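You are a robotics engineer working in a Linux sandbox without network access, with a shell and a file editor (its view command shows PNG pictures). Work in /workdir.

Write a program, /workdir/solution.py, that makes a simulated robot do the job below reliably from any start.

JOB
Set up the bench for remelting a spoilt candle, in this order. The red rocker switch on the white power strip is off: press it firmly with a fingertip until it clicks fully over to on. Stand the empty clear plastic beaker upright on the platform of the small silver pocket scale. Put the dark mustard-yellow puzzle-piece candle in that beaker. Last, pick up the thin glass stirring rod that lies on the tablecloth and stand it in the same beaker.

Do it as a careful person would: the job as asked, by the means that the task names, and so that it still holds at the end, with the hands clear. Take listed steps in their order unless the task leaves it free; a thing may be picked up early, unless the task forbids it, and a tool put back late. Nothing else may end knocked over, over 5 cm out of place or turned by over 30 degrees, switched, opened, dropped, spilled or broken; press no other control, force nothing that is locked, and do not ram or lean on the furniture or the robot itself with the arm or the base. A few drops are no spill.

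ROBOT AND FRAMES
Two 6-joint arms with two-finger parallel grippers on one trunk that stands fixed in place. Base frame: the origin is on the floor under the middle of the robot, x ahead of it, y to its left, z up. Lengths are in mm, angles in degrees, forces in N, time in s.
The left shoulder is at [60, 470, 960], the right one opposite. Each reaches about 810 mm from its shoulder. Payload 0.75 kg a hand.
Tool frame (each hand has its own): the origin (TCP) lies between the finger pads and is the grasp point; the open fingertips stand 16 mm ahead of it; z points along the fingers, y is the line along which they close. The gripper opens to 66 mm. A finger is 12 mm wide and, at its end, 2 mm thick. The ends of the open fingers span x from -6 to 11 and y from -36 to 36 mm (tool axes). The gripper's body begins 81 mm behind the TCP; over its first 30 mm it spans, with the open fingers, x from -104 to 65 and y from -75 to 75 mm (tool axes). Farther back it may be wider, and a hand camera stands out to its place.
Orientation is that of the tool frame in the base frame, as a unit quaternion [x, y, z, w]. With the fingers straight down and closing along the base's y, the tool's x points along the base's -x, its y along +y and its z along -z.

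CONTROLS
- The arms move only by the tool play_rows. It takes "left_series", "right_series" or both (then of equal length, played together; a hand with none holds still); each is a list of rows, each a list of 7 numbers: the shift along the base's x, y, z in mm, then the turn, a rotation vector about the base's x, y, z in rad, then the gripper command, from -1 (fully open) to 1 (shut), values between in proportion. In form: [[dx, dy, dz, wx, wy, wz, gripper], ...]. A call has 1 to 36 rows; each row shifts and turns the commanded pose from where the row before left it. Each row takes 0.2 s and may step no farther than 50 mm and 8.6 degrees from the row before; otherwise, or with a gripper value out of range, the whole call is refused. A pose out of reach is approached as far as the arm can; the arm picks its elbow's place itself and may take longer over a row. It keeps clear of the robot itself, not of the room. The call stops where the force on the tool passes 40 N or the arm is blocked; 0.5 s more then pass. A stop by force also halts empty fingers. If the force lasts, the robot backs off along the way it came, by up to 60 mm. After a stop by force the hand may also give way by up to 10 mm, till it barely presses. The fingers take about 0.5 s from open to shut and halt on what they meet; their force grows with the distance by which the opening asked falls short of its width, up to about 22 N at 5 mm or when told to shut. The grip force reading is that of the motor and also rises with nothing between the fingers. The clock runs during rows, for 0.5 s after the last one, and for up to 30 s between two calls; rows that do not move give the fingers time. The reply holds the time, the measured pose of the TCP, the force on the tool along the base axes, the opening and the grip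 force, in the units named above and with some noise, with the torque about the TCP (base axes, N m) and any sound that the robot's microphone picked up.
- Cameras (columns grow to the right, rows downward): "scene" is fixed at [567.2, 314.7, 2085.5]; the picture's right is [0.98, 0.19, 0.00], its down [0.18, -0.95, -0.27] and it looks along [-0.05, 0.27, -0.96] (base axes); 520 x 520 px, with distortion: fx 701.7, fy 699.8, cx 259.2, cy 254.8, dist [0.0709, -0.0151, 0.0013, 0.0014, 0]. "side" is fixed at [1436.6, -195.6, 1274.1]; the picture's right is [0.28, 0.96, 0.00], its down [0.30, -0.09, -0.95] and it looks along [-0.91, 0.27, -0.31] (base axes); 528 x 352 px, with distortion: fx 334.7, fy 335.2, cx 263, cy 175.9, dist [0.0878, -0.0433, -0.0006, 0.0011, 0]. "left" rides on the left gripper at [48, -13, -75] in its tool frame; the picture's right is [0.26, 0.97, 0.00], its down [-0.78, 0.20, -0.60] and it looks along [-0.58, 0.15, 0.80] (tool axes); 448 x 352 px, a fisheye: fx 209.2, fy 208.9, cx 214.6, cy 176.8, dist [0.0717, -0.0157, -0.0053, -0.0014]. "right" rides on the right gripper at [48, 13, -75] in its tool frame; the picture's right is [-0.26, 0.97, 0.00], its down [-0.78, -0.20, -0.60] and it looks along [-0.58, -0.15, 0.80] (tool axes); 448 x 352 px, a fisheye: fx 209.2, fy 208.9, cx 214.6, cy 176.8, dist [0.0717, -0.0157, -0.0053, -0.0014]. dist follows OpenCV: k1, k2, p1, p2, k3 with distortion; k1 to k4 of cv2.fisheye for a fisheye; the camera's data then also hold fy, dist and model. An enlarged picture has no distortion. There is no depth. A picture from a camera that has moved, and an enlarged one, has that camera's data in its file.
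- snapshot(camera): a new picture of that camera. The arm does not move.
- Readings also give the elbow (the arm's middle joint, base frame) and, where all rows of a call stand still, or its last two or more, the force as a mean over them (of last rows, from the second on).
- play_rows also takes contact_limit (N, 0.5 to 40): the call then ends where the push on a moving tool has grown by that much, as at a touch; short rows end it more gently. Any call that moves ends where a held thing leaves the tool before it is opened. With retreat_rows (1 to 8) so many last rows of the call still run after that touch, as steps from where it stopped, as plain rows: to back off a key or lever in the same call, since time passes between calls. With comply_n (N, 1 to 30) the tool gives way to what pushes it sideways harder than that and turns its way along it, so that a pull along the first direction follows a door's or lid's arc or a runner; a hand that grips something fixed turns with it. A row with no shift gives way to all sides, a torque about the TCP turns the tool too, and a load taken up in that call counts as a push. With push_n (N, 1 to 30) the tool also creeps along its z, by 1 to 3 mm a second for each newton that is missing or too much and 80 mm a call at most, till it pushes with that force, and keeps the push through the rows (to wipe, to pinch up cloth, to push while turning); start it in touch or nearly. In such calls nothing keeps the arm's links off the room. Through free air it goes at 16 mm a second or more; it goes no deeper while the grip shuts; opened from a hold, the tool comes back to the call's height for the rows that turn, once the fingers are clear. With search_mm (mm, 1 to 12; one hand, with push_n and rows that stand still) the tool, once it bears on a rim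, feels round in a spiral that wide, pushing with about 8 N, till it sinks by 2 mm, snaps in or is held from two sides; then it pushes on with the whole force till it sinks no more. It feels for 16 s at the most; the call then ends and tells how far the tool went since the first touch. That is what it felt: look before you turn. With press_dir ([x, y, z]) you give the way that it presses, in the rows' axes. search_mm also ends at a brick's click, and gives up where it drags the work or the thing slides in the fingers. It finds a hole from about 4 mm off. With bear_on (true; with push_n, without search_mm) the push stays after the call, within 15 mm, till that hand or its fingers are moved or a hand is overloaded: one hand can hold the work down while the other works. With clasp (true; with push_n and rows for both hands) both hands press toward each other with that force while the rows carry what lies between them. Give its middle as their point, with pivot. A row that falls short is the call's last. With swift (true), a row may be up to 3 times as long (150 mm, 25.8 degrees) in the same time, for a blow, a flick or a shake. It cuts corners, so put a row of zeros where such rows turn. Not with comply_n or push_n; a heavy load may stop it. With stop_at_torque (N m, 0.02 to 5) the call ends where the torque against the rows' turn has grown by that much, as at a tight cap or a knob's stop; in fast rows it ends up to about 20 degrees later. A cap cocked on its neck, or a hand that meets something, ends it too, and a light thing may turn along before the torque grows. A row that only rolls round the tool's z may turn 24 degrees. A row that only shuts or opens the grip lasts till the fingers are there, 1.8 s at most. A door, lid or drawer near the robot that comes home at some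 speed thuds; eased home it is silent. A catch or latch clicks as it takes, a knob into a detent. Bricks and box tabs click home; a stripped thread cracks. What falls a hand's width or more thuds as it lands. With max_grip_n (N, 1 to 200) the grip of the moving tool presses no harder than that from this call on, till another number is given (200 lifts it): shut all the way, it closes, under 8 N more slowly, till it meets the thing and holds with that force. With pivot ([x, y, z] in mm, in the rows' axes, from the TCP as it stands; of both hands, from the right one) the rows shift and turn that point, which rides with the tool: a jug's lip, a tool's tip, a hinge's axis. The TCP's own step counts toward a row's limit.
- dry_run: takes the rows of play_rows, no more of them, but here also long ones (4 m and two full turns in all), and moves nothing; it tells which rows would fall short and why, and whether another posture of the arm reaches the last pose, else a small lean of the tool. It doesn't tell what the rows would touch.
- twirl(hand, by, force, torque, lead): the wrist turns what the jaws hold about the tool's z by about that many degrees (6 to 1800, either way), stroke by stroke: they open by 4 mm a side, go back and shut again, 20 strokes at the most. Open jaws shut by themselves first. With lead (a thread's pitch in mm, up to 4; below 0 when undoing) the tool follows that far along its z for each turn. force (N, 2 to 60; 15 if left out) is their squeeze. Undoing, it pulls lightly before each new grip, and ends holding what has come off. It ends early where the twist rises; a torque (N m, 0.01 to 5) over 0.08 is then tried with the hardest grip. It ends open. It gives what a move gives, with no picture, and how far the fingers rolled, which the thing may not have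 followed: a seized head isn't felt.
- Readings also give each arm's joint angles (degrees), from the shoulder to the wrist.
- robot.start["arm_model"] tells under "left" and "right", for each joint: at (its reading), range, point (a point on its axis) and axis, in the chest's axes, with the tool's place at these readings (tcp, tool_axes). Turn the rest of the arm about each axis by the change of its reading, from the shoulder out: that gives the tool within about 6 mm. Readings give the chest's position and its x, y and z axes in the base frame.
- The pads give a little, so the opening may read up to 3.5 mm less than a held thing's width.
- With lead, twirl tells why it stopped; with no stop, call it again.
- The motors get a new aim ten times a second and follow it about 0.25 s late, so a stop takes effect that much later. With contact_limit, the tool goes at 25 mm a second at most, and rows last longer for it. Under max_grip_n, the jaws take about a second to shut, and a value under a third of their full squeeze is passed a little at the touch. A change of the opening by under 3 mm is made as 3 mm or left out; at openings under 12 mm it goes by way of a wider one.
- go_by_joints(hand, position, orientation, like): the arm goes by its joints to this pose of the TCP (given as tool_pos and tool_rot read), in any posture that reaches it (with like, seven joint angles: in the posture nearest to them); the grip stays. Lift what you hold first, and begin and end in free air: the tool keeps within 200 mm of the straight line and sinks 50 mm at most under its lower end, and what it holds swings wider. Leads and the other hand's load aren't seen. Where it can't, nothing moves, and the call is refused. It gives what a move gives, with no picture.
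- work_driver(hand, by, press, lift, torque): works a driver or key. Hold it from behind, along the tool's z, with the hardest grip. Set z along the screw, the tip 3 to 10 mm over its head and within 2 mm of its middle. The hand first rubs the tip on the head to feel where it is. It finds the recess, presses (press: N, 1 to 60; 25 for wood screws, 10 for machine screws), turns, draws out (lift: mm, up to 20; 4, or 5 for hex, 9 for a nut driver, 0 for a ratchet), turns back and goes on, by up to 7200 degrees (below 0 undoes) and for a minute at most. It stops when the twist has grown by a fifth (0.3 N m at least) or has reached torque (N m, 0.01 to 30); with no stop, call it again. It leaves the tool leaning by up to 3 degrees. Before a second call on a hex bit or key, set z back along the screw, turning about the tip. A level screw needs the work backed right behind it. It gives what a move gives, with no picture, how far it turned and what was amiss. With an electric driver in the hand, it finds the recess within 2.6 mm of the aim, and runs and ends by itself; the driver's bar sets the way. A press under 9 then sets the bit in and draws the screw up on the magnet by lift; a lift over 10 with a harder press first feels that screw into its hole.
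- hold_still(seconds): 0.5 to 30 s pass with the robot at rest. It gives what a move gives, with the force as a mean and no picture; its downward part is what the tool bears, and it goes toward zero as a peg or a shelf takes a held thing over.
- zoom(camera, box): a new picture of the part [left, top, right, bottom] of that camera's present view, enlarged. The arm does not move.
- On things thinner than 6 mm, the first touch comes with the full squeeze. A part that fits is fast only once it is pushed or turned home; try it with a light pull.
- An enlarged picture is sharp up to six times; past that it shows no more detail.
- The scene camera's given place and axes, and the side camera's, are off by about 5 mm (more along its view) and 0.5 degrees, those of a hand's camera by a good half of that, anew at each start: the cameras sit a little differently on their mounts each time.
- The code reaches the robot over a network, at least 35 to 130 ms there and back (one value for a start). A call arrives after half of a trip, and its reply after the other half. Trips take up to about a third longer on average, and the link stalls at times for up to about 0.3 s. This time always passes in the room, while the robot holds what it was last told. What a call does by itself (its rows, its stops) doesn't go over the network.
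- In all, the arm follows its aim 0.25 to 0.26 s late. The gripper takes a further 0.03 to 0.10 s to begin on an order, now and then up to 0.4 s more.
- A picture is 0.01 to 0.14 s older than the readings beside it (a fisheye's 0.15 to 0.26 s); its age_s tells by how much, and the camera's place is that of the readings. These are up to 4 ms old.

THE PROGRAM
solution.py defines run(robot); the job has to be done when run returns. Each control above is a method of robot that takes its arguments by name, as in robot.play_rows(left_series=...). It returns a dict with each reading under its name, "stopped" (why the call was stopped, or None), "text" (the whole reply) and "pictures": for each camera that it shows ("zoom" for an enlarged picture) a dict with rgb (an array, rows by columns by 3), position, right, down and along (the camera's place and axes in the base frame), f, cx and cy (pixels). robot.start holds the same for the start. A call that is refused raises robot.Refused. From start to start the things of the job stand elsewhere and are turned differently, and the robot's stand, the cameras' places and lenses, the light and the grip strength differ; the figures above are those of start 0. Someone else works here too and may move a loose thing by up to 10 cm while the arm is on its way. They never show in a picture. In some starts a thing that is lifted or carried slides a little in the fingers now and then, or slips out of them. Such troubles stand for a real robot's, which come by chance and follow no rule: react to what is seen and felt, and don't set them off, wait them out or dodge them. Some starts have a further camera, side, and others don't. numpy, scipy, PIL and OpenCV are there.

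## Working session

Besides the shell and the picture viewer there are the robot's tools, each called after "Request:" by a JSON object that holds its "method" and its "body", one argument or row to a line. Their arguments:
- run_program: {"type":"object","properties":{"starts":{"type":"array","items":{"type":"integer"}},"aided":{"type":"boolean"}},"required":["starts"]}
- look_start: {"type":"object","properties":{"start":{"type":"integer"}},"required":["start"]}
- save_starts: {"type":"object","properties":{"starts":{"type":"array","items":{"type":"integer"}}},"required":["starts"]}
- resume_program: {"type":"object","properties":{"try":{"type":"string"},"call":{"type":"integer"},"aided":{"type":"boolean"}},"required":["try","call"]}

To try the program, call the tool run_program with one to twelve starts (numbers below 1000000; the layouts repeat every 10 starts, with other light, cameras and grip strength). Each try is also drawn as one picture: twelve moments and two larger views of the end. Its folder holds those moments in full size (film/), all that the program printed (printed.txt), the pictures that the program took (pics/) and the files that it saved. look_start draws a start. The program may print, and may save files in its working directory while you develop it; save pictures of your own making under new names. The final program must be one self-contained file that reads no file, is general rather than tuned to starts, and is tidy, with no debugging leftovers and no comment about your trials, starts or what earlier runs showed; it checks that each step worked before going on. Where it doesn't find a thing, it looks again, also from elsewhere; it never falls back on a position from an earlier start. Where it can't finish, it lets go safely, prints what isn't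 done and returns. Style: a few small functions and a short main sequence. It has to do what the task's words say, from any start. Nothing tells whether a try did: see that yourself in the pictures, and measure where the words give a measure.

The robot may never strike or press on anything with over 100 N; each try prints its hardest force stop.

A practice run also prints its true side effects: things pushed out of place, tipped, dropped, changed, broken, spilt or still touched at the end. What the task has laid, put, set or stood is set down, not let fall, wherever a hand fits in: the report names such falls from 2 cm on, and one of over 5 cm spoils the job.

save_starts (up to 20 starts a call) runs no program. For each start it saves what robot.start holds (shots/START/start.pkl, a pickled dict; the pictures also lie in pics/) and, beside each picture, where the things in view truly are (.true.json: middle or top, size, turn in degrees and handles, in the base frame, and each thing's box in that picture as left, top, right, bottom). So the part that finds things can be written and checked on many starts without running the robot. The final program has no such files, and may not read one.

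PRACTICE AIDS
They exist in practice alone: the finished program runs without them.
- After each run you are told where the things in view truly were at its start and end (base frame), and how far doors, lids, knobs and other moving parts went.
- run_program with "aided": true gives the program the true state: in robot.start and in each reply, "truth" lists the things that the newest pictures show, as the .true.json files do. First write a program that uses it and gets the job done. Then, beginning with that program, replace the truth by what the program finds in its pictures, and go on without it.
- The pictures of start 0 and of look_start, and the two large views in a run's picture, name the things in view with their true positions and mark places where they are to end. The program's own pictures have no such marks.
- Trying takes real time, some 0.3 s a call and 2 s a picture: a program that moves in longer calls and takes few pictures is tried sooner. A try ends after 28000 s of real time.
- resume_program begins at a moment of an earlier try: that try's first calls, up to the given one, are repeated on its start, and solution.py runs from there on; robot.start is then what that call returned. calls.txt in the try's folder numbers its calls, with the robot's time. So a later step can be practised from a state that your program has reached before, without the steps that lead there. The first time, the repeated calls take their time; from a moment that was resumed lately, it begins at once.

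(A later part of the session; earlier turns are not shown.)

```bash
cd /workdir && sed -n '/found candle/,$p' runs/014_start7/log.txt | cut -c1-200; python3 dev/rec.py 014_start7 82 200 6 330 'puzzle piece candle' | cut -c1-150;  python3 dev/rec.py 014_start7 82 200 6 330 'glass stirring rod' | cut -c1-250; python3 dev/rec.py 014_start7 82 200 6 330 'plastic beaker' | cut -c1-100
```

```text
found candle Thing(at=array([408.5, 129.1, 760. ]), yaw=174, score=1.0180418)
plan 13.01 left 180 15 0 0 -41.96 (33, 10)
  #93 t=85 l n=13 tip [399.  128.1 869.6] lag [-0.6  0.4  3.6] ang [-6.4 15.4 -1. ] F [ 2.7 -0.6  4.6] w 33.8 
  look #95 sure=True jump [-3.8  4.  -1. ] [ 0.2  0.4 -0. ] tip [395.3 132.2 868.6] q [48.3, 24.2, 0.0, 92.2, -10.4, 53.1, 47.5]
sight find_candle Thing(at=array([409.8, 130.4, 760. ]), yaw=176, score=0.9037932) was [408.5 129.1 760. ] sure True
  #97 t=87 l n=2 tip [406.5 133.5 823.4] lag [-3.7  3.3 -0.1] ang [-4.4 14.5 -0.1] F [-8.9  8.5  3.2] w 33.8 
  #98 t=88 l n=1 tip [412.1 129.7 823.3] lag [-2.3  2.8 -0.2] ang [-4.3 14.9 -0.3] F [-11.3  11.4   0.6] w 33.8 
  #99 t=89 l n=1 tip [412.2 129.7 823.3] lag [-0.7  2.2 -0.2] ang [-4.3 14.9 -0.3] F [-0.9  2.1  2.6] w 33.8 
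  #100 t=90 l n=1 tip [410.7 130.6 822.1] lag [-0.6  2.4 -1.4] ang [-4.2 14.7 -0.2] F [ 4.6 -4.   1.8] w 33.8 
  look #102 sure=False jump [0. 0. 0.] [0. 0. 0.] tip [410.7 130.6 822.1] q [47.3, 30.9, 0.0, 90.7, -11.8, 48.8, 50.2]
sight find_candle Thing(at=array([410.5, 129.7, 760. ]), yaw=176, score=0.9322253) was [409.8 130.4 760. ] sure False
  #104 t=92 l n=3 tip [410.9 129.6 800.8] lag [-0.2  2.   3.6] ang [-4.5 15.1 -0.6] F [ 1.4 -0.9  5.7] w 33.8 
  #105 t=93 l n=1 tip [410.1 130.4 796.6] lag [-0.7  2.2  4.2] ang [-4.5 15.2 -0.7] F [ 1.5 -2.1  5.4] w 33.8 
  look #107 sure=False jump [0. 0. 0.] [0. 0. 0.] tip [410.1 130.4 796.6] q [47.3, 33.3, 0.0, 92.1, -12.7, 44.5, 51.5]
  #108 t=96 l n=0 tip [409.9 131.  794.8] lag [-0.9  2.8  2.3] ang [-4.5 15.2 -0.7] F [ 2.5 -2.8  7.1] w 12.7 
  #109 t=97 l n=4 tip [414.9 126.2 820.4] lag [ -5.    6.8 -18.1] ang [-4.3 17.2 -2.3] F [ 1.1 -1.4 -8.3] w 12.7 
  #110 t=98 l n=1 tip [416.  124.6 827.7] lag [ -5.1   6.4 -18.4] ang [-4.2 17.8 -2.7] F [ 5.3 -5.7 -6.3] w 12.7 
  look #112 sure=True jump [ 0.3  0.  -0.1] [0.2 0.1 0. ] tip [416.4 124.6 827.6] q [47.4, 29.7, 0.0, 92.4, -13.3, 44.5, 52.2]
  #113 t=103 l n=16 tip [486.   88.2 931.4] lag [-2.4  0.6 -0.2] ang [-41.3  14.5  -0.2] F [ 2.9 -3.3  5.6] w 12.7 
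  look #115 sure=True jump [ 2.7 -4.5  1.8] [-0.3 -0.4 -0.2] tip [488.7  83.7 933.2] q [41.1, 39.1, 0.0, 54.0, 1.9, 72.7, -1.2]
sight find_beaker Thing(at=array([505.1,  72.9, 777. ]), yaw=0, score=0.40209943) was [497.1  76.9 777. ] sure True
  #117 t=104 l n=1 tip [507.3  67.5 916.3] lag [-4.5  1.  -3.2] ang [-41.8  14.7  -0.9] F [-22.2  17.8  -4.6] w 12.7 
  #118 t=105 l n=1 tip [512.5  65.5 917. ] lag [-4.4  0.1 -2.4] ang [-41.7  14.7  -0.9] F [-23.2  19.3  -5.7] w 12.7 
  look #120 sure=True jump [ 0.6 -0.5 -0.2] [-0.   0.  -0.1] tip [513.2  65.  916.8] q [40.6, 49.8, 0.0, 37.2, 2.7, 79.2, -1.9]
  #121 t=108 l n=6 tip [514.6  66.6 852.6] lag [-2.1  0.7  1.1] ang [-42.2  14.9  -0.9] F [ 2.8 -3.   6.1] w 12.7 
  #122 t=108 l n=1 tip [513.2  67.9 847.9] lag [-1.3  2.3 -3.5] ang [-42.2  14.6  -1. ] F [ 5.7 -5.4  3.9] w 12.7 
  #123 t=110 l n=1 tip [512.4  67.  847.4] lag [-1.4  3.  -4. ] ang [-42.2  14.6  -1. ] F [ 5.5 -4.1  3.6] w 12.7 
  #124 t=111 l n=2 tip [513.1  65.6 839.1] lag [-0.8  2.5  0.2] ang [-42.2  14.8  -1. ] F [-0.1  1.2  4.1] w 12.7 
  #125 t=112 l n=1 tip [513.5  65.1 834.9] lag [ 0.1  1.4 -0. ] ang [-42.4  15.2  -1. ] F [ 8.6 -6.6  7.3] w 12.4 
  look #127 sure=True jump [-0.1 -0.6 -1. ] [ 0.1 -0.   0.2] tip [513.4  64.5 833.9] q [40.6, 51.3, 0.0, 50.0, 3.0, 64.3, -3.0]
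  #128 t=114 l n=0 tip [513.7  63.7 835. ] lag [0.4 0.7 1.1] ang [-42.4  15.4  -0.9] F [ 6.8 -6.   3.3] w 16.7 
  #129 t=116 l n=6 tip [516.9  60.9 871.2] lag [ -3.5   4.1 -28.4] ang [-42.4  18.3  -0.8] F [ 19.  -15.6  -1.9] w 18.6 
  #130 t=117 l n=2 tip [518.5  59.3 888.6] lag [ -3.    3.5 -28. ] ang [-42.3  19.7  -0.9] F [ 12.7 -11.   -3.5] w 18.6 
  #131 t=118 l n=2 tip [487.1  89.4 914.8] lag [ -3.5   2.7 -26.8] ang [-41.9   7.5  -0.6] F [-1.7  1.4 -7.5] w 50.5 
  look #133 sure=True jump [0.5 1.1 0.9] [-0.1  0.1 -0.2] tip [487.5  90.5 915.7] q [40.5, 46.1, 0.0, 43.4, 2.5, 83.8, -2.3]
sight find_beaker Thing(at=array([512.1,  67.9, 777. ]), yaw=0, score=0.4122742) was [505.1  72.9 777. ] sure True
found rod Thing(at=array([265.1,  39.9, 762.5]), yaw=-0.5, score=0.9239628314971924)
plan -46.7 left 180.0 1 10 165 18 (27.170771315423366, array([538.1,  41.9, 780. ]))
  #135 t=131 l n=26 tip [321.7  40.2 839.3] lag [-1.2  0.8  5.3] ang [-180.8   10.7   -1.3] F [ 0.5 -0.7  4.8] w 25.7 
  look #137 sure=True jump [-8.1 -3.3 -0.8] [-0.7  0.4  0.2] tip [313.6  37.  838.5] q [55.1, 44.1, 0.0, 62.3, 9.7, 81.7, -128.1]
sight find_rod Thing(at=array([263.1,  38.9, 762.5]), yaw=-0.5, score=0.9059303402900696) was [265.1  39.9 762.5] sure True
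  #139 t=133 l n=2 tip [301.5  41.  793.6] lag [-0.2  2.   4.6] ang [-180.7   10.9   -1.1] F [ 2.3 -2.6  5.3] w 25.7 
  #140 t=134 l n=2 tip [300.7  41.1 777.9] lag [-1.5  4.3  1.7] ang [-180.8   11.    -1.4] F [-2.2  5.4  5. ] w 25.7 
  #141 t=135 l n=1 tip [303.   37.9 775.6] lag [-0.5  3.5 -0.7] ang [-180.6   10.3   -0.4] F [ 3.3 -4.7  3.3] w 25.7 
  look #143 sure=True jump [-0.4  0.3 -0.6] [ 0.2 -0.3  0. ] tip [302.6  38.2 775. ] q [56.2, 47.4, 0.0, 68.6, 9.6, 71.3, -128.3]
sight find_rod Thing(at=array([244.1,  38.9, 762.5]), yaw=2.5, score=0.5487567782402039) was [263.1  38.9 762.5] sure True
  #145 t=137 l n=2 tip [302.4  38.1 765.7] lag [-0.2  3.2  2.1] ang [-180.4    9.8   -0.2] F [ 2.9 -3.   4.4] w 25.7 
  #146 t=138 l n=1 tip [301.7  38.7 763.1] lag [-0.6  3.3  2.2] ang [-180.4    9.8   -0.2] F [ 3.4 -3.7  6.9] w 25.7 
  #147 t=139 l n=1 tip [301.8  38.2 762.9] lag [-0.5  2.9  9.1] ang [-180.4    9.6    0. ] F [-4.8  7.1 12.7] w 24.8 
  look #149 sure=True jump [-0.1  0.3 -1. ] [ 0.  -0.2  0.1] tip [301.7  38.5 762. ] q [56.3, 48.1, 0.0, 69.9, 9.7, 68.8, -128.6]
  #150 t=141 l n=0 tip [301.9  35.9 761.9] lag [-0.3  0.5  9. ] ang [-180.6    9.4    0.5] F [-1.6  2.4 11.6] w 3.7 
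  #151 t=142 l n=4 tip [305.   30.1 777.9] lag [ -5.    8.1 -20.8] ang [-180.4    8.4    2.1] F [ 3.1 -6.2 -7.9] w 3.7 
  #152 t=144 l n=2 tip [307.6  26.1 792.6] lag [ -5.    8.5 -23.3] ang [-180.4    7.6    3.4] F [ 1.   0.9 -7.6] w 3.7 
  look #154 sure=True jump [-0.4 -0.1  0.3] [-0.1  0.4 -0.1] tip [307.2  26.  792.9] q [56.3, 44.7, 0.0, 69.9, 10.2, 68.3, -128.8]
  #155 t=150 l n=25 tip [ 571.7   27.7 1019.4] lag [ -0.1  -2.2 -16.5] ang [-194.8  -59.1   -0.9] F [ 10.2 -13.1   2.9] w 3.7 
  look #157 sure=False jump [0. 0. 0.] [0. 0. 0.] tip [ 571.7   27.7 1019.4] q [49.2, 38.2, 0.0, 58.4, -47.7, 41.6, -121.4]
sight find_beaker None was [512.1  67.9 777. ] sure False
  #159 t=151 l n=2 tip [ 573.1   31.7 1003.2] lag [-1.  -0.4 -2.1] ang [-194.2  -60.2   -0.6] F [ 2.7 -4.1  4.7] w 3.7 
  #160 t=152 l n=1 tip [575.6  32.4 994.7] lag [  0.4   0.1 -10.3] ang [-195.   -61.6   -0.4] F [ 5.9 -7.9  2.3] w 3.7 
  look #162 sure=False jump [0. 0. 0.] [0. 0. 0.] tip [575.6  32.4 994.7] q [48.7, 38.2, 0.0, 64.8, -57.7, 36.0, -110.2]
  #163 t=154 l n=3 tip [574.4  35.1 953.2] lag [0.4 2.8 0.2] ang [-194.1  -60.5   -0.6] F [-1.6  2.7  3.4] w 3.7 
  #164 t=155 l n=1 tip [574.3  31.8 952. ] lag [ 0.5  2.6 -0.8] ang [-194.8  -61.9    0.2] F [ 1.6 -3.4  4.9] w 3.7 
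  #165 t=157 l n=5 tip [572.9  31.4 894.7] lag [-0.2  2.  -0.9] ang [-195.1  -61.7    0.2] F [-4.4  3.2  4.4] w 3.7 
  look #167 sure=True jump [ 3.9 -4.2  1.2] [-0.5  0.2 -1. ] tip [576.9  27.2 895.9] q [48.8, 45.5, 0.0, 71.3, -78.0, 30.7, -85.7]
  #168 t=159 l n=0 tip [576.2  27.6 894.4] lag [-0.8  2.4 -2.3] ang [-196.1  -61.3    0.7] F [ 1.2 -2.6 -0.4] w 21.7  heard: thud
  look #170 sure=False jump [0. 0. 0.] [0. 0. 0.] tip [576.2  27.6 894.4] q [48.8, 45.6, 0.0, 71.3, -77.6, 30.7, -86.1]
  #171 t=161 l n=5 tip [524.1  47.4 910.6] lag [  0.1   2.  -23.9] ang [-194.4  -59.2   -1.7] F [ 11.1 -13.9  -6.3] w 21.7 
  #172 t=162 l n=2 tip [525.2  49.2 964.8] lag [ -0.4   1.  -26.8] ang [-193.8  -56.4   -4.1] F [ 0.7  1.  -9.3] w 21.7 
  look #174 sure=True jump [-1.7  0.7 -4.7] [ 0.   0.1 -0.3] tip [523.5  49.9 960.1] q [52.7, 32.2, 0.0, 78.5, -61.0, 41.0, -104.0]
  #176 t=172 l n=38 tip [ 254.1  466.3 1104.4] lag [ 2.2 -0.7  3.5] ang [ 1.9 -0.1  1.3] F [ 8.8 -1.9  7.3] w 66.0 
  #177 t=173 r n=2 tip [ 239.3 -450.9 1105.2] lag [-0.7 -0.1 10.2] ang [-0.1 -0.1  1.4] F [5.  2.6 7.9] w 66.0 
84 {'centre': [413.0, 121.0, 782.0], 'size': [44.0, 13.0, 44.0], 'yaw': 175.0, 'tilt': 0, 'foot_top_z': [760.0, 804.0]}
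90 {'centre': [413.0, 121.0, 782.0], 'size': [44.0, 13.0, 44.0], 'yaw': 175.0, 'tilt': 0, 'foot_top_z': [760.0, 804.0]}
92 {'centre': [413.0, 121.0, 782.0], 'size': [44.0, 13.0, 44.0], 'yaw': 175.0, 'tilt': 0, 'foot_top_z': [760.0, 804.0]}
94 {'centre': [413.0, 121.0, 782.0], 'size': [44.0, 13.0, 44.0], 'yaw': 175.0, 'tilt': 0, 'foot_top_z': [760.0, 804.0]}
96 {'centre': [413.0, 121.0, 782.0], 'size': [44.0, 13.0, 44.0], 'yaw': 175.0, 'tilt': 0, 'foot_top_z': [760.0, 804.0]}
101 {'centre': [413.0, 121.0, 782.0], 'size': [44.0, 13.0, 44.0], 'yaw': 175.0, 'tilt': 0, 'foot_top_z': [760.0, 804.0]}
103 {'centre': [413.0, 121.0, 782.0], 'size': [44.0, 13.0, 44.0], 'yaw': 175.0, 'tilt': 0, 'foot_top_z': [760.0, 804.0]}
106 {'centre': [413.0, 121.0, 782.0], 'size': [44.0, 13.0, 44.0], 'yaw': 175.0, 'tilt': 0, 'foot_top_z': [760.0, 804.0]}
111 {'centre': [420.0, 116.0, 815.0], 'size': [44.0, 13.0, 44.0], 'yaw': 175.0, 'tilt': 5, 'foot_top_z': [791.0, 839.0]}
114 {'centre': [492.0, 80.0, 920.0], 'size': [44.0, 13.0, 44.0], 'yaw': 138.0, 'tilt': 2, 'foot_top_z': [897.0, 942.0]}
116 {'centre': [492.0, 80.0, 919.0], 'size': [44.0, 13.0, 44.0], 'yaw': 138.0, 'tilt': 2, 'foot_top_z': [897.0, 942.0]}
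119 {'centre': [516.0, 61.0, 904.0], 'size': [44.0, 13.0, 44.0], 'yaw': 138.0, 'tilt': 3, 'foot_top_z': [881.0, 927.0]}
126 {'centre': [520.0, 59.0, 822.0], 'size': [44.0, 13.0, 44.0], 'yaw': 138.0, 'tilt': 15, 'foot_top_z': [794.0, 849.0]}
132 {'centre': [522.0, 57.0, 803.0], 'size': [44.0, 13.0, 44.0], 'yaw': 138.0, 'tilt': 0, 'foot_top_z': [781.0, 825.0]}
134 {'centre': [522.0, 57.0, 803.0], 'size': [44.0, 13.0, 44.0], 'yaw': 138.0, 'tilt': 0, 'foot_top_z': [781.0, 825.0]}
136 {'centre': [522.0, 57.0, 803.0], 'size': [44.0, 13.0, 44.0], 'yaw': 138.0, 'tilt': 0, 'foot_top_z': [781.0, 825.0]}
138 {'centre': [522.0, 57.0, 803.0], 'size': [44.0, 13.0, 44.0], 'yaw': 138.0, 'tilt': 0, 'foot_top_z': [781.0, 825.0]}
142 {'centre': [522.0, 57.0, 803.0], 'size': [44.0, 13.0, 44.0], 'yaw': 138.0, 'tilt': 0, 'foot_top_z': [781.0, 825.0]}
144 {'centre': [522.0, 57.0, 803.0], 'size': [44.0, 13.0, 44.0], 'yaw': 138.0, 'tilt': 0, 'foot_top_z': [781.0, 825.0]}
148 {'centre': [522.0, 57.0, 803.0], 'size': [44.0, 13.0, 44.0], 'yaw': 138.0, 'tilt': 0, 'foot_top_z': [781.0, 825.0]}
153 {'centre': [522.0, 57.0, 803.0], 'size': [44.0, 13.0, 44.0], 'yaw': 138.0, 'tilt': 0, 'foot_top_z': [781.0, 825.0]}
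156 {'centre': [522.0, 57.0, 803.0], 'size': [44.0, 13.0, 44.0], 'yaw': 138.0, 'tilt': 0, 'foot_top_z': [781.0, 825.0]}
158 {'centre': [522.0, 57.0, 803.0], 'size': [44.0, 13.0, 44.0], 'yaw': 138.0, 'tilt': 0, 'foot_top_z': [781.0, 825.0]}
161 {'centre': [522.0, 57.0, 803.0], 'size': [44.0, 13.0, 44.0], 'yaw': 138.0, 'tilt': 0, 'foot_top_z': [781.0, 825.0]}
166 {'centre': [522.0, 57.0, 803.0], 'size': [44.0, 13.0, 44.0], 'yaw': 138.0, 'tilt': 0, 'foot_top_z': [781.0, 825.0]}
169 {'centre': [522.0, 57.0, 803.0], 'size': [44.0, 13.0, 44.0], 'yaw': 138.0, 'tilt': 0, 'foot_top_z': [781.0, 825.0]}
173 {'centre': [522.0, 57.0, 803.0], 'size': [44.0, 13.0, 44.0], 'yaw': 138.0, 'tilt': 0, 'foot_top_z': [781.0, 825.0]}
178 {'centre': [522.0, 57.0, 803.0], 'size': [44.0, 13.0, 44.0], 'yaw': 138.0, 'tilt': 0, 'foot_top_z': [781.0, 825.0]}
179 {'centre': [522.0, 57.0, 803.0], 'size': [44.0, 13.0, 44.0], 'yaw': 138.0, 'tilt': 0, 'foot_top_z': [781.0, 825.0]}
180 {'centre': [522.0, 57.0, 803.0], 'size': [44.0, 13.0, 44.0], 'yaw': 138.0, 'tilt': 0, 'foot_top_z': [781.0, 825.0]}
181 {'centre': [522.0, 57.0, 803.0], 'size': [44.0, 13.0, 44.0], 'yaw': 138.0, 'tilt': 0, 'foot_top_z': [781.0, 825.0]}
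182 {'centre': [522.0, 57.0, 803.0], 'size': [44.0, 13.0, 44.0], 'yaw': 138.0, 'tilt': 0, 'foot_top_z': [781.0, 825.0]}
183 {'centre': [522.0, 57.0, 803.0], 'size': [44.0, 13.0, 44.0], 'yaw': 138.0, 'tilt': 0, 'foot_top_z': [781.0, 825.0]}
184 {'centre': [522.0, 57.0, 803.0], 'size': [44.0, 13.0, 44.0], 'yaw': 138.0, 'tilt': 0, 'foot_top_z': [781.0, 825.0]}
185 {'centre': [522.0, 57.0, 803.0], 'size': [44.0, 13.0, 44.0], 'yaw': 138.0, 'tilt': 0, 'foot_top_z': [781.0, 825.0]}
186 {'centre': [522.0, 57.0, 803.0], 'size': [44.0, 13.0, 44.0], 'yaw': 138.0, 'tilt': 0, 'foot_top_z': [781.0, 825.0]}
187 {'centre': [522.0, 57.0, 803.0], 'size': [44.0, 13.0, 44.0], 'yaw': 138.0, 'tilt': 0, 'foot_top_z': [781.0, 825.0]}
84 {'centre': [275.0, 30.0, 762.0], 'size': [5.0, 5.0, 160.0], 'yaw': -90.0, 'tilt': 90, 'foot_top_z': [760.0, 765.0]}
90 {'centre': [275.0, 30.0, 762.0], 'size': [5.0, 5.0, 160.0], 'yaw': -90.0, 'tilt': 90, 'foot_top_z': [760.0, 765.0]}
92 {'centre': [275.0, 30.0, 762.0], 'size': [5.0, 5.0, 160.0], 'yaw': -90.0, 'tilt': 90, 'foot_top_z': [760.0, 765.0]}
94 {'centre': [275.0, 30.0, 762.0], 'size': [5.0, 5.0, 160.0], 'yaw': -90.0, 'tilt': 90, 'foot_top_z': [760.0, 765.0]}
96 {'centre': [275.0, 30.0, 762.0], 'size': [5.0, 5.0, 160.0], 'yaw': -90.0, 'tilt': 90, 'foot_top_z': [760.0, 765.0]}
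101 {'centre': [275.0, 30.0, 762.0], 'size': [5.0, 5.0, 160.0], 'yaw': -90.0, 'tilt': 90, 'foot_top_z': [760.0, 765.0]}
103 {'centre': [275.0, 30.0, 762.0], 'size': [5.0, 5.0, 160.0], 'yaw': -90.0, 'tilt': 90, 'foot_top_z': [760.0, 765.0]}
106 {'centre': [275.0, 30.0, 762.0], 'size': [5.0, 5.0, 160.0], 'yaw': -90.0, 'tilt': 90, 'foot_top_z': [760.0, 765.0]}
111 {'centre': [275.0, 30.0, 762.0], 'size': [5.0, 5.0, 160.0], 'yaw': -90.0, 'tilt': 90, 'foot_top_z': [760.0, 765.0]}
114 {'centre': [275.0, 30.0, 762.0], 'size': [5.0, 5.0, 160.0], 'yaw': -90.0, 'tilt': 90, 'foot_top_z': [760.0, 765.0]}
116 {'centre': [275.0, 30.0, 762.0], 'size': [5.0, 5.0, 160.0], 'yaw': -90.0, 'tilt': 90, 'foot_top_z': [760.0, 765.0]}
119 {'centre': [275.0, 30.0, 762.0], 'size': [5.0, 5.0, 160.0], 'yaw': -90.0, 'tilt': 90, 'foot_top_z': [760.0, 765.0]}
126 {'centre': [275.0, 30.0, 762.0], 'size': [5.0, 5.0, 160.0], 'yaw': -90.0, 'tilt': 90, 'foot_top_z': [760.0, 765.0]}
132 {'centre': [275.0, 30.0, 762.0], 'size': [5.0, 5.0, 160.0], 'yaw': -90.0, 'tilt': 90, 'foot_top_z': [760.0, 765.0]}
134 {'centre': [275.0, 30.0, 762.0], 'size': [5.0, 5.0, 160.0], 'yaw': -90.0, 'tilt': 90, 'foot_top_z': [760.0, 765.0]}
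136 {'centre': [275.0, 30.0, 762.0], 'size': [5.0, 5.0, 160.0], 'yaw': -90.0, 'tilt': 90, 'foot_top_z': [760.0, 765.0]}
138 {'centre': [275.0, 30.0, 762.0], 'size': [5.0, 5.0, 160.0], 'yaw': -90.0, 'tilt': 90, 'foot_top_z': [760.0, 765.0]}
142 {'centre': [275.0, 30.0, 762.0], 'size': [5.0, 5.0, 160.0], 'yaw': -90.0, 'tilt': 90, 'foot_top_z': [760.0, 765.0]}
144 {'centre': [275.0, 30.0, 762.0], 'size': [5.0, 5.0, 160.0], 'yaw': -90.0, 'tilt': 90, 'foot_top_z': [760.0, 765.0]}
148 {'centre': [275.0, 30.0, 762.0], 'size': [5.0, 5.0, 160.0], 'yaw': -90.0, 'tilt': 90, 'foot_top_z': [760.0, 765.0]}
153 {'centre': [280.0, 18.0, 792.0], 'size': [5.0, 5.0, 160.0], 'yaw': -90.0, 'tilt': 92, 'foot_top_z': [787.0, 797.0]}
156 {'centre': [567.0, 22.0, 980.0], 'size': [5.0, 5.0, 160.0], 'yaw': -103.0, 'tilt': 159, 'foot_top_z': [904.0, 1055.0]}
158 {'centre': [567.0, 22.0, 980.0], 'size': [5.0, 5.0, 160.0], 'yaw': -104.0, 'tilt': 159, 'foot_top_z': [904.0, 1055.0]}
161 {'centre': [572.0, 26.0, 955.0], 'size': [5.0, 5.0, 160.0], 'yaw': -104.0, 'tilt': 161, 'foot_top_z': [878.0, 1031.0]}
166 {'centre': [569.0, 25.0, 855.0], 'size': [5.0, 5.0, 160.0], 'yaw': -104.0, 'tilt': 161, 'foot_top_z': [778.0, 931.0]}
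169 {'centre': [624.0, 9.0, 773.0], 'size': [5.0, 5.0, 160.0], 'yaw': -105.0, 'tilt': 90, 'foot_top_z': [770.0, 777.0]}
173 {'centre': [624.0, 9.0, 773.0], 'size': [5.0, 5.0, 160.0], 'yaw': -105.0, 'tilt': 90, 'foot_top_z': [770.0, 777.0]}
178 {'centre': [624.0, 9.0, 773.0], 'size': [5.0, 5.0, 160.0], 'yaw': -105.0, 'tilt': 90, 'foot_top_z': [770.0, 777.0]}
179 {'centre': [624.0, 9.0, 773.0], 'size': [5.0, 5.0, 160.0], 'yaw': -105.0, 'tilt': 90, 'foot_top_z': [770.0, 777.0]}
180 {'centre': [624.0, 9.0, 773.0], 'size': [5.0, 5.0, 160.0], 'yaw': -105.0, 'tilt': 90, 'foot_top_z': [770.0, 777.0]}
181 {'centre': [624.0, 9.0, 773.0], 'size': [5.0, 5.0, 160.0], 'yaw': -105.0, 'tilt': 90, 'foot_top_z': [770.0, 777.0]}
182 {'centre': [624.0, 9.0, 773.0], 'size': [5.0, 5.0, 160.0], 'yaw': -105.0, 'tilt': 90, 'foot_top_z': [770.0, 777.0]}
183 {'centre': [624.0, 9.0, 773.0], 'size': [5.0, 5.0, 160.0], 'yaw': -105.0, 'tilt': 90, 'foot_top_z': [770.0, 777.0]}
184 {'centre': [624.0, 9.0, 773.0], 'size': [5.0, 5.0, 160.0], 'yaw': -105.0, 'tilt': 90, 'foot_top_z': [770.0, 777.0]}
185 {'centre': [624.0, 9.0, 773.0], 'size': [5.0, 5.0, 160.0], 'yaw': -105.0, 'tilt': 90, 'foot_top_z': [770.0, 777.0]}
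186 {'centre': [624.0, 9.0, 773.0], 'size': [5.0, 5.0, 160.0], 'yaw': -105.0, 'tilt': 90, 'foot_top_z': [770.0, 777.0]}
187 {'centre': [624.0, 9.0, 773.0], 'size': [5.0, 5.0, 160.0], 'yaw': -105.0, 'tilt': 90, 'foot_top_z': [770.0, 777.0]}
84 {'centre': [509.0, 67.0, 824.0], 'size': [73.0, 71.0, 91.0], 'yaw': 61.0, 'tilt': 4, 'foot_top_z'
90 {'centre': [511.0, 68.0, 822.0], 'size': [73.0, 71.0, 91.0], 'yaw': 61.0, 'tilt': 0, 'foot_top_z'
92 {'centre': [511.0, 68.0, 822.0], 'size': [73.0, 71.0, 91.0], 'yaw': 61.0, 'tilt': 0, 'foot_top_z'
94 {'centre': [511.0, 68.0, 822.0], 'size': [73.0, 71.0, 91.0], 'yaw': 61.0, 'tilt': 0, 'foot_top_z'
96 {'centre': [511.0, 68.0, 822.0], 'size': [73.0, 71.0, 91.0], 'yaw': 61.0, 'tilt': 0, 'foot_top_z'
101 {'centre': [511.0, 68.0, 822.0], 'size': [73.0, 71.0, 91.0], 'yaw': 61.0, 'tilt': 0, 'foot_top_z
103 {'centre': [511.0, 68.0, 822.0], 'size': [73.0, 71.0, 91.0], 'yaw': 61.0, 'tilt': 0, 'foot_top_z
106 {'centre': [511.0, 68.0, 822.0], 'size': [73.0, 71.0, 91.0], 'yaw': 61.0, 'tilt': 0, 'foot_top_z
111 {'centre': [511.0, 68.0, 822.0], 'size': [73.0, 71.0, 91.0], 'yaw': 61.0, 'tilt': 0, 'foot_top_z
114 {'centre': [511.0, 68.0, 822.0], 'size': [73.0, 71.0, 91.0], 'yaw': 61.0, 'tilt': 0, 'foot_top_z
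116 {'centre': [511.0, 68.0, 822.0], 'size': [73.0, 71.0, 91.0], 'yaw': 61.0, 'tilt': 0, 'foot_top_z
119 {'centre': [511.0, 68.0, 822.0], 'size': [73.0, 71.0, 91.0], 'yaw': 61.0, 'tilt': 0, 'foot_top_z
126 {'centre': [520.0, 60.0, 823.0], 'size': [73.0, 71.0, 91.0], 'yaw': 64.0, 'tilt': 1, 'foot_top_z
132 {'centre': [517.0, 63.0, 822.0], 'size': [73.0, 71.0, 91.0], 'yaw': 60.0, 'tilt': 0, 'foot_top_z
134 {'centre': [517.0, 63.0, 822.0], 'size': [73.0, 71.0, 91.0], 'yaw': 60.0, 'tilt': 0, 'foot_top_z
136 {'centre': [517.0, 63.0, 822.0], 'size': [73.0, 71.0, 91.0], 'yaw': 60.0, 'tilt': 0, 'foot_top_z
138 {'centre': [517.0, 63.0, 822.0], 'size': [73.0, 71.0, 91.0], 'yaw': 60.0, 'tilt': 0, 'foot_top_z
142 {'centre': [517.0, 63.0, 822.0], 'size': [73.0, 71.0, 91.0], 'yaw': 60.0, 'tilt': 0, 'foot_top_z
144 {'centre': [517.0, 63.0, 822.0], 'size': [73.0, 71.0, 91.0], 'yaw': 60.0, 'tilt': 0, 'foot_top_z
148 {'centre': [517.0, 63.0, 822.0], 'size': [73.0, 71.0, 91.0], 'yaw': 60.0, 'tilt': 0, 'foot_top_z
153 {'centre': [517.0, 63.0, 822.0], 'size': [73.0, 71.0, 91.0], 'yaw': 60.0, 'tilt': 0, 'foot_top_z
156 {'centre': [517.0, 63.0, 822.0], 'size': [73.0, 71.0, 91.0], 'yaw': 60.0, 'tilt': 0, 'foot_top_z
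158 {'centre': [517.0, 63.0, 822.0], 'size': [73.0, 71.0, 91.0], 'yaw': 60.0, 'tilt': 0, 'foot_top_z
161 {'centre': [517.0, 63.0, 822.0], 'size': [73.0, 71.0, 91.0], 'yaw': 60.0, 'tilt': 0, 'foot_top_z
166 {'centre': [517.0, 63.0, 822.0], 'size': [73.0, 71.0, 91.0], 'yaw': 60.0, 'tilt': 0, 'foot_top_z
169 {'centre': [517.0, 63.0, 822.0], 'size': [73.0, 71.0, 91.0], 'yaw': 60.0, 'tilt': 0, 'foot_top_z
173 {'centre': [517.0, 63.0, 822.0], 'size': [73.0, 71.0, 91.0], 'yaw': 60.0, 'tilt': 0, 'foot_top_z
178 {'centre': [517.0, 63.0, 822.0], 'size': [73.0, 71.0, 91.0], 'yaw': 60.0, 'tilt': 0, 'foot_top_z
179 {'centre': [517.0, 63.0, 822.0], 'size': [73.0, 71.0, 91.0], 'yaw': 60.0, 'tilt': 0, 'foot_top_z
180 {'centre': [517.0, 63.0, 822.0], 'size': [73.0, 71.0, 91.0], 'yaw': 60.0, 'tilt': 0, 'foot_top_z
181 {'centre': [517.0, 63.0, 822.0], 'size': [73.0, 71.0, 91.0], 'yaw': 60.0, 'tilt': 0, 'foot_top_z
182 {'centre': [517.0, 63.0, 822.0], 'size': [73.0, 71.0, 91.0], 'yaw': 60.0, 'tilt': 0, 'foot_top_z
183 {'centre': [517.0, 63.0, 822.0], 'size': [73.0, 71.0, 91.0], 'yaw': 60.0, 'tilt': 0, 'foot_top_z
184 {'centre': [517.0, 63.0, 822.0], 'size': [73.0, 71.0, 91.0], 'yaw': 60.0, 'tilt': 0, 'foot_top_z
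185 {'centre': [517.0, 63.0, 822.0], 'size': [73.0, 71.0, 91.0], 'yaw': 60.0, 'tilt': 0, 'foot_top_z
186 {'centre': [517.0, 63.0, 822.0], 'size': [73.0, 71.0, 91.0], 'yaw': 60.0, 'tilt': 0, 'foot_top_z
187 {'centre': [517.0, 63.0, 822.0], 'size': [73.0, 71.0, 91.0], 'yaw': 60.0, 'tilt': 0, 'foot_top_z
```

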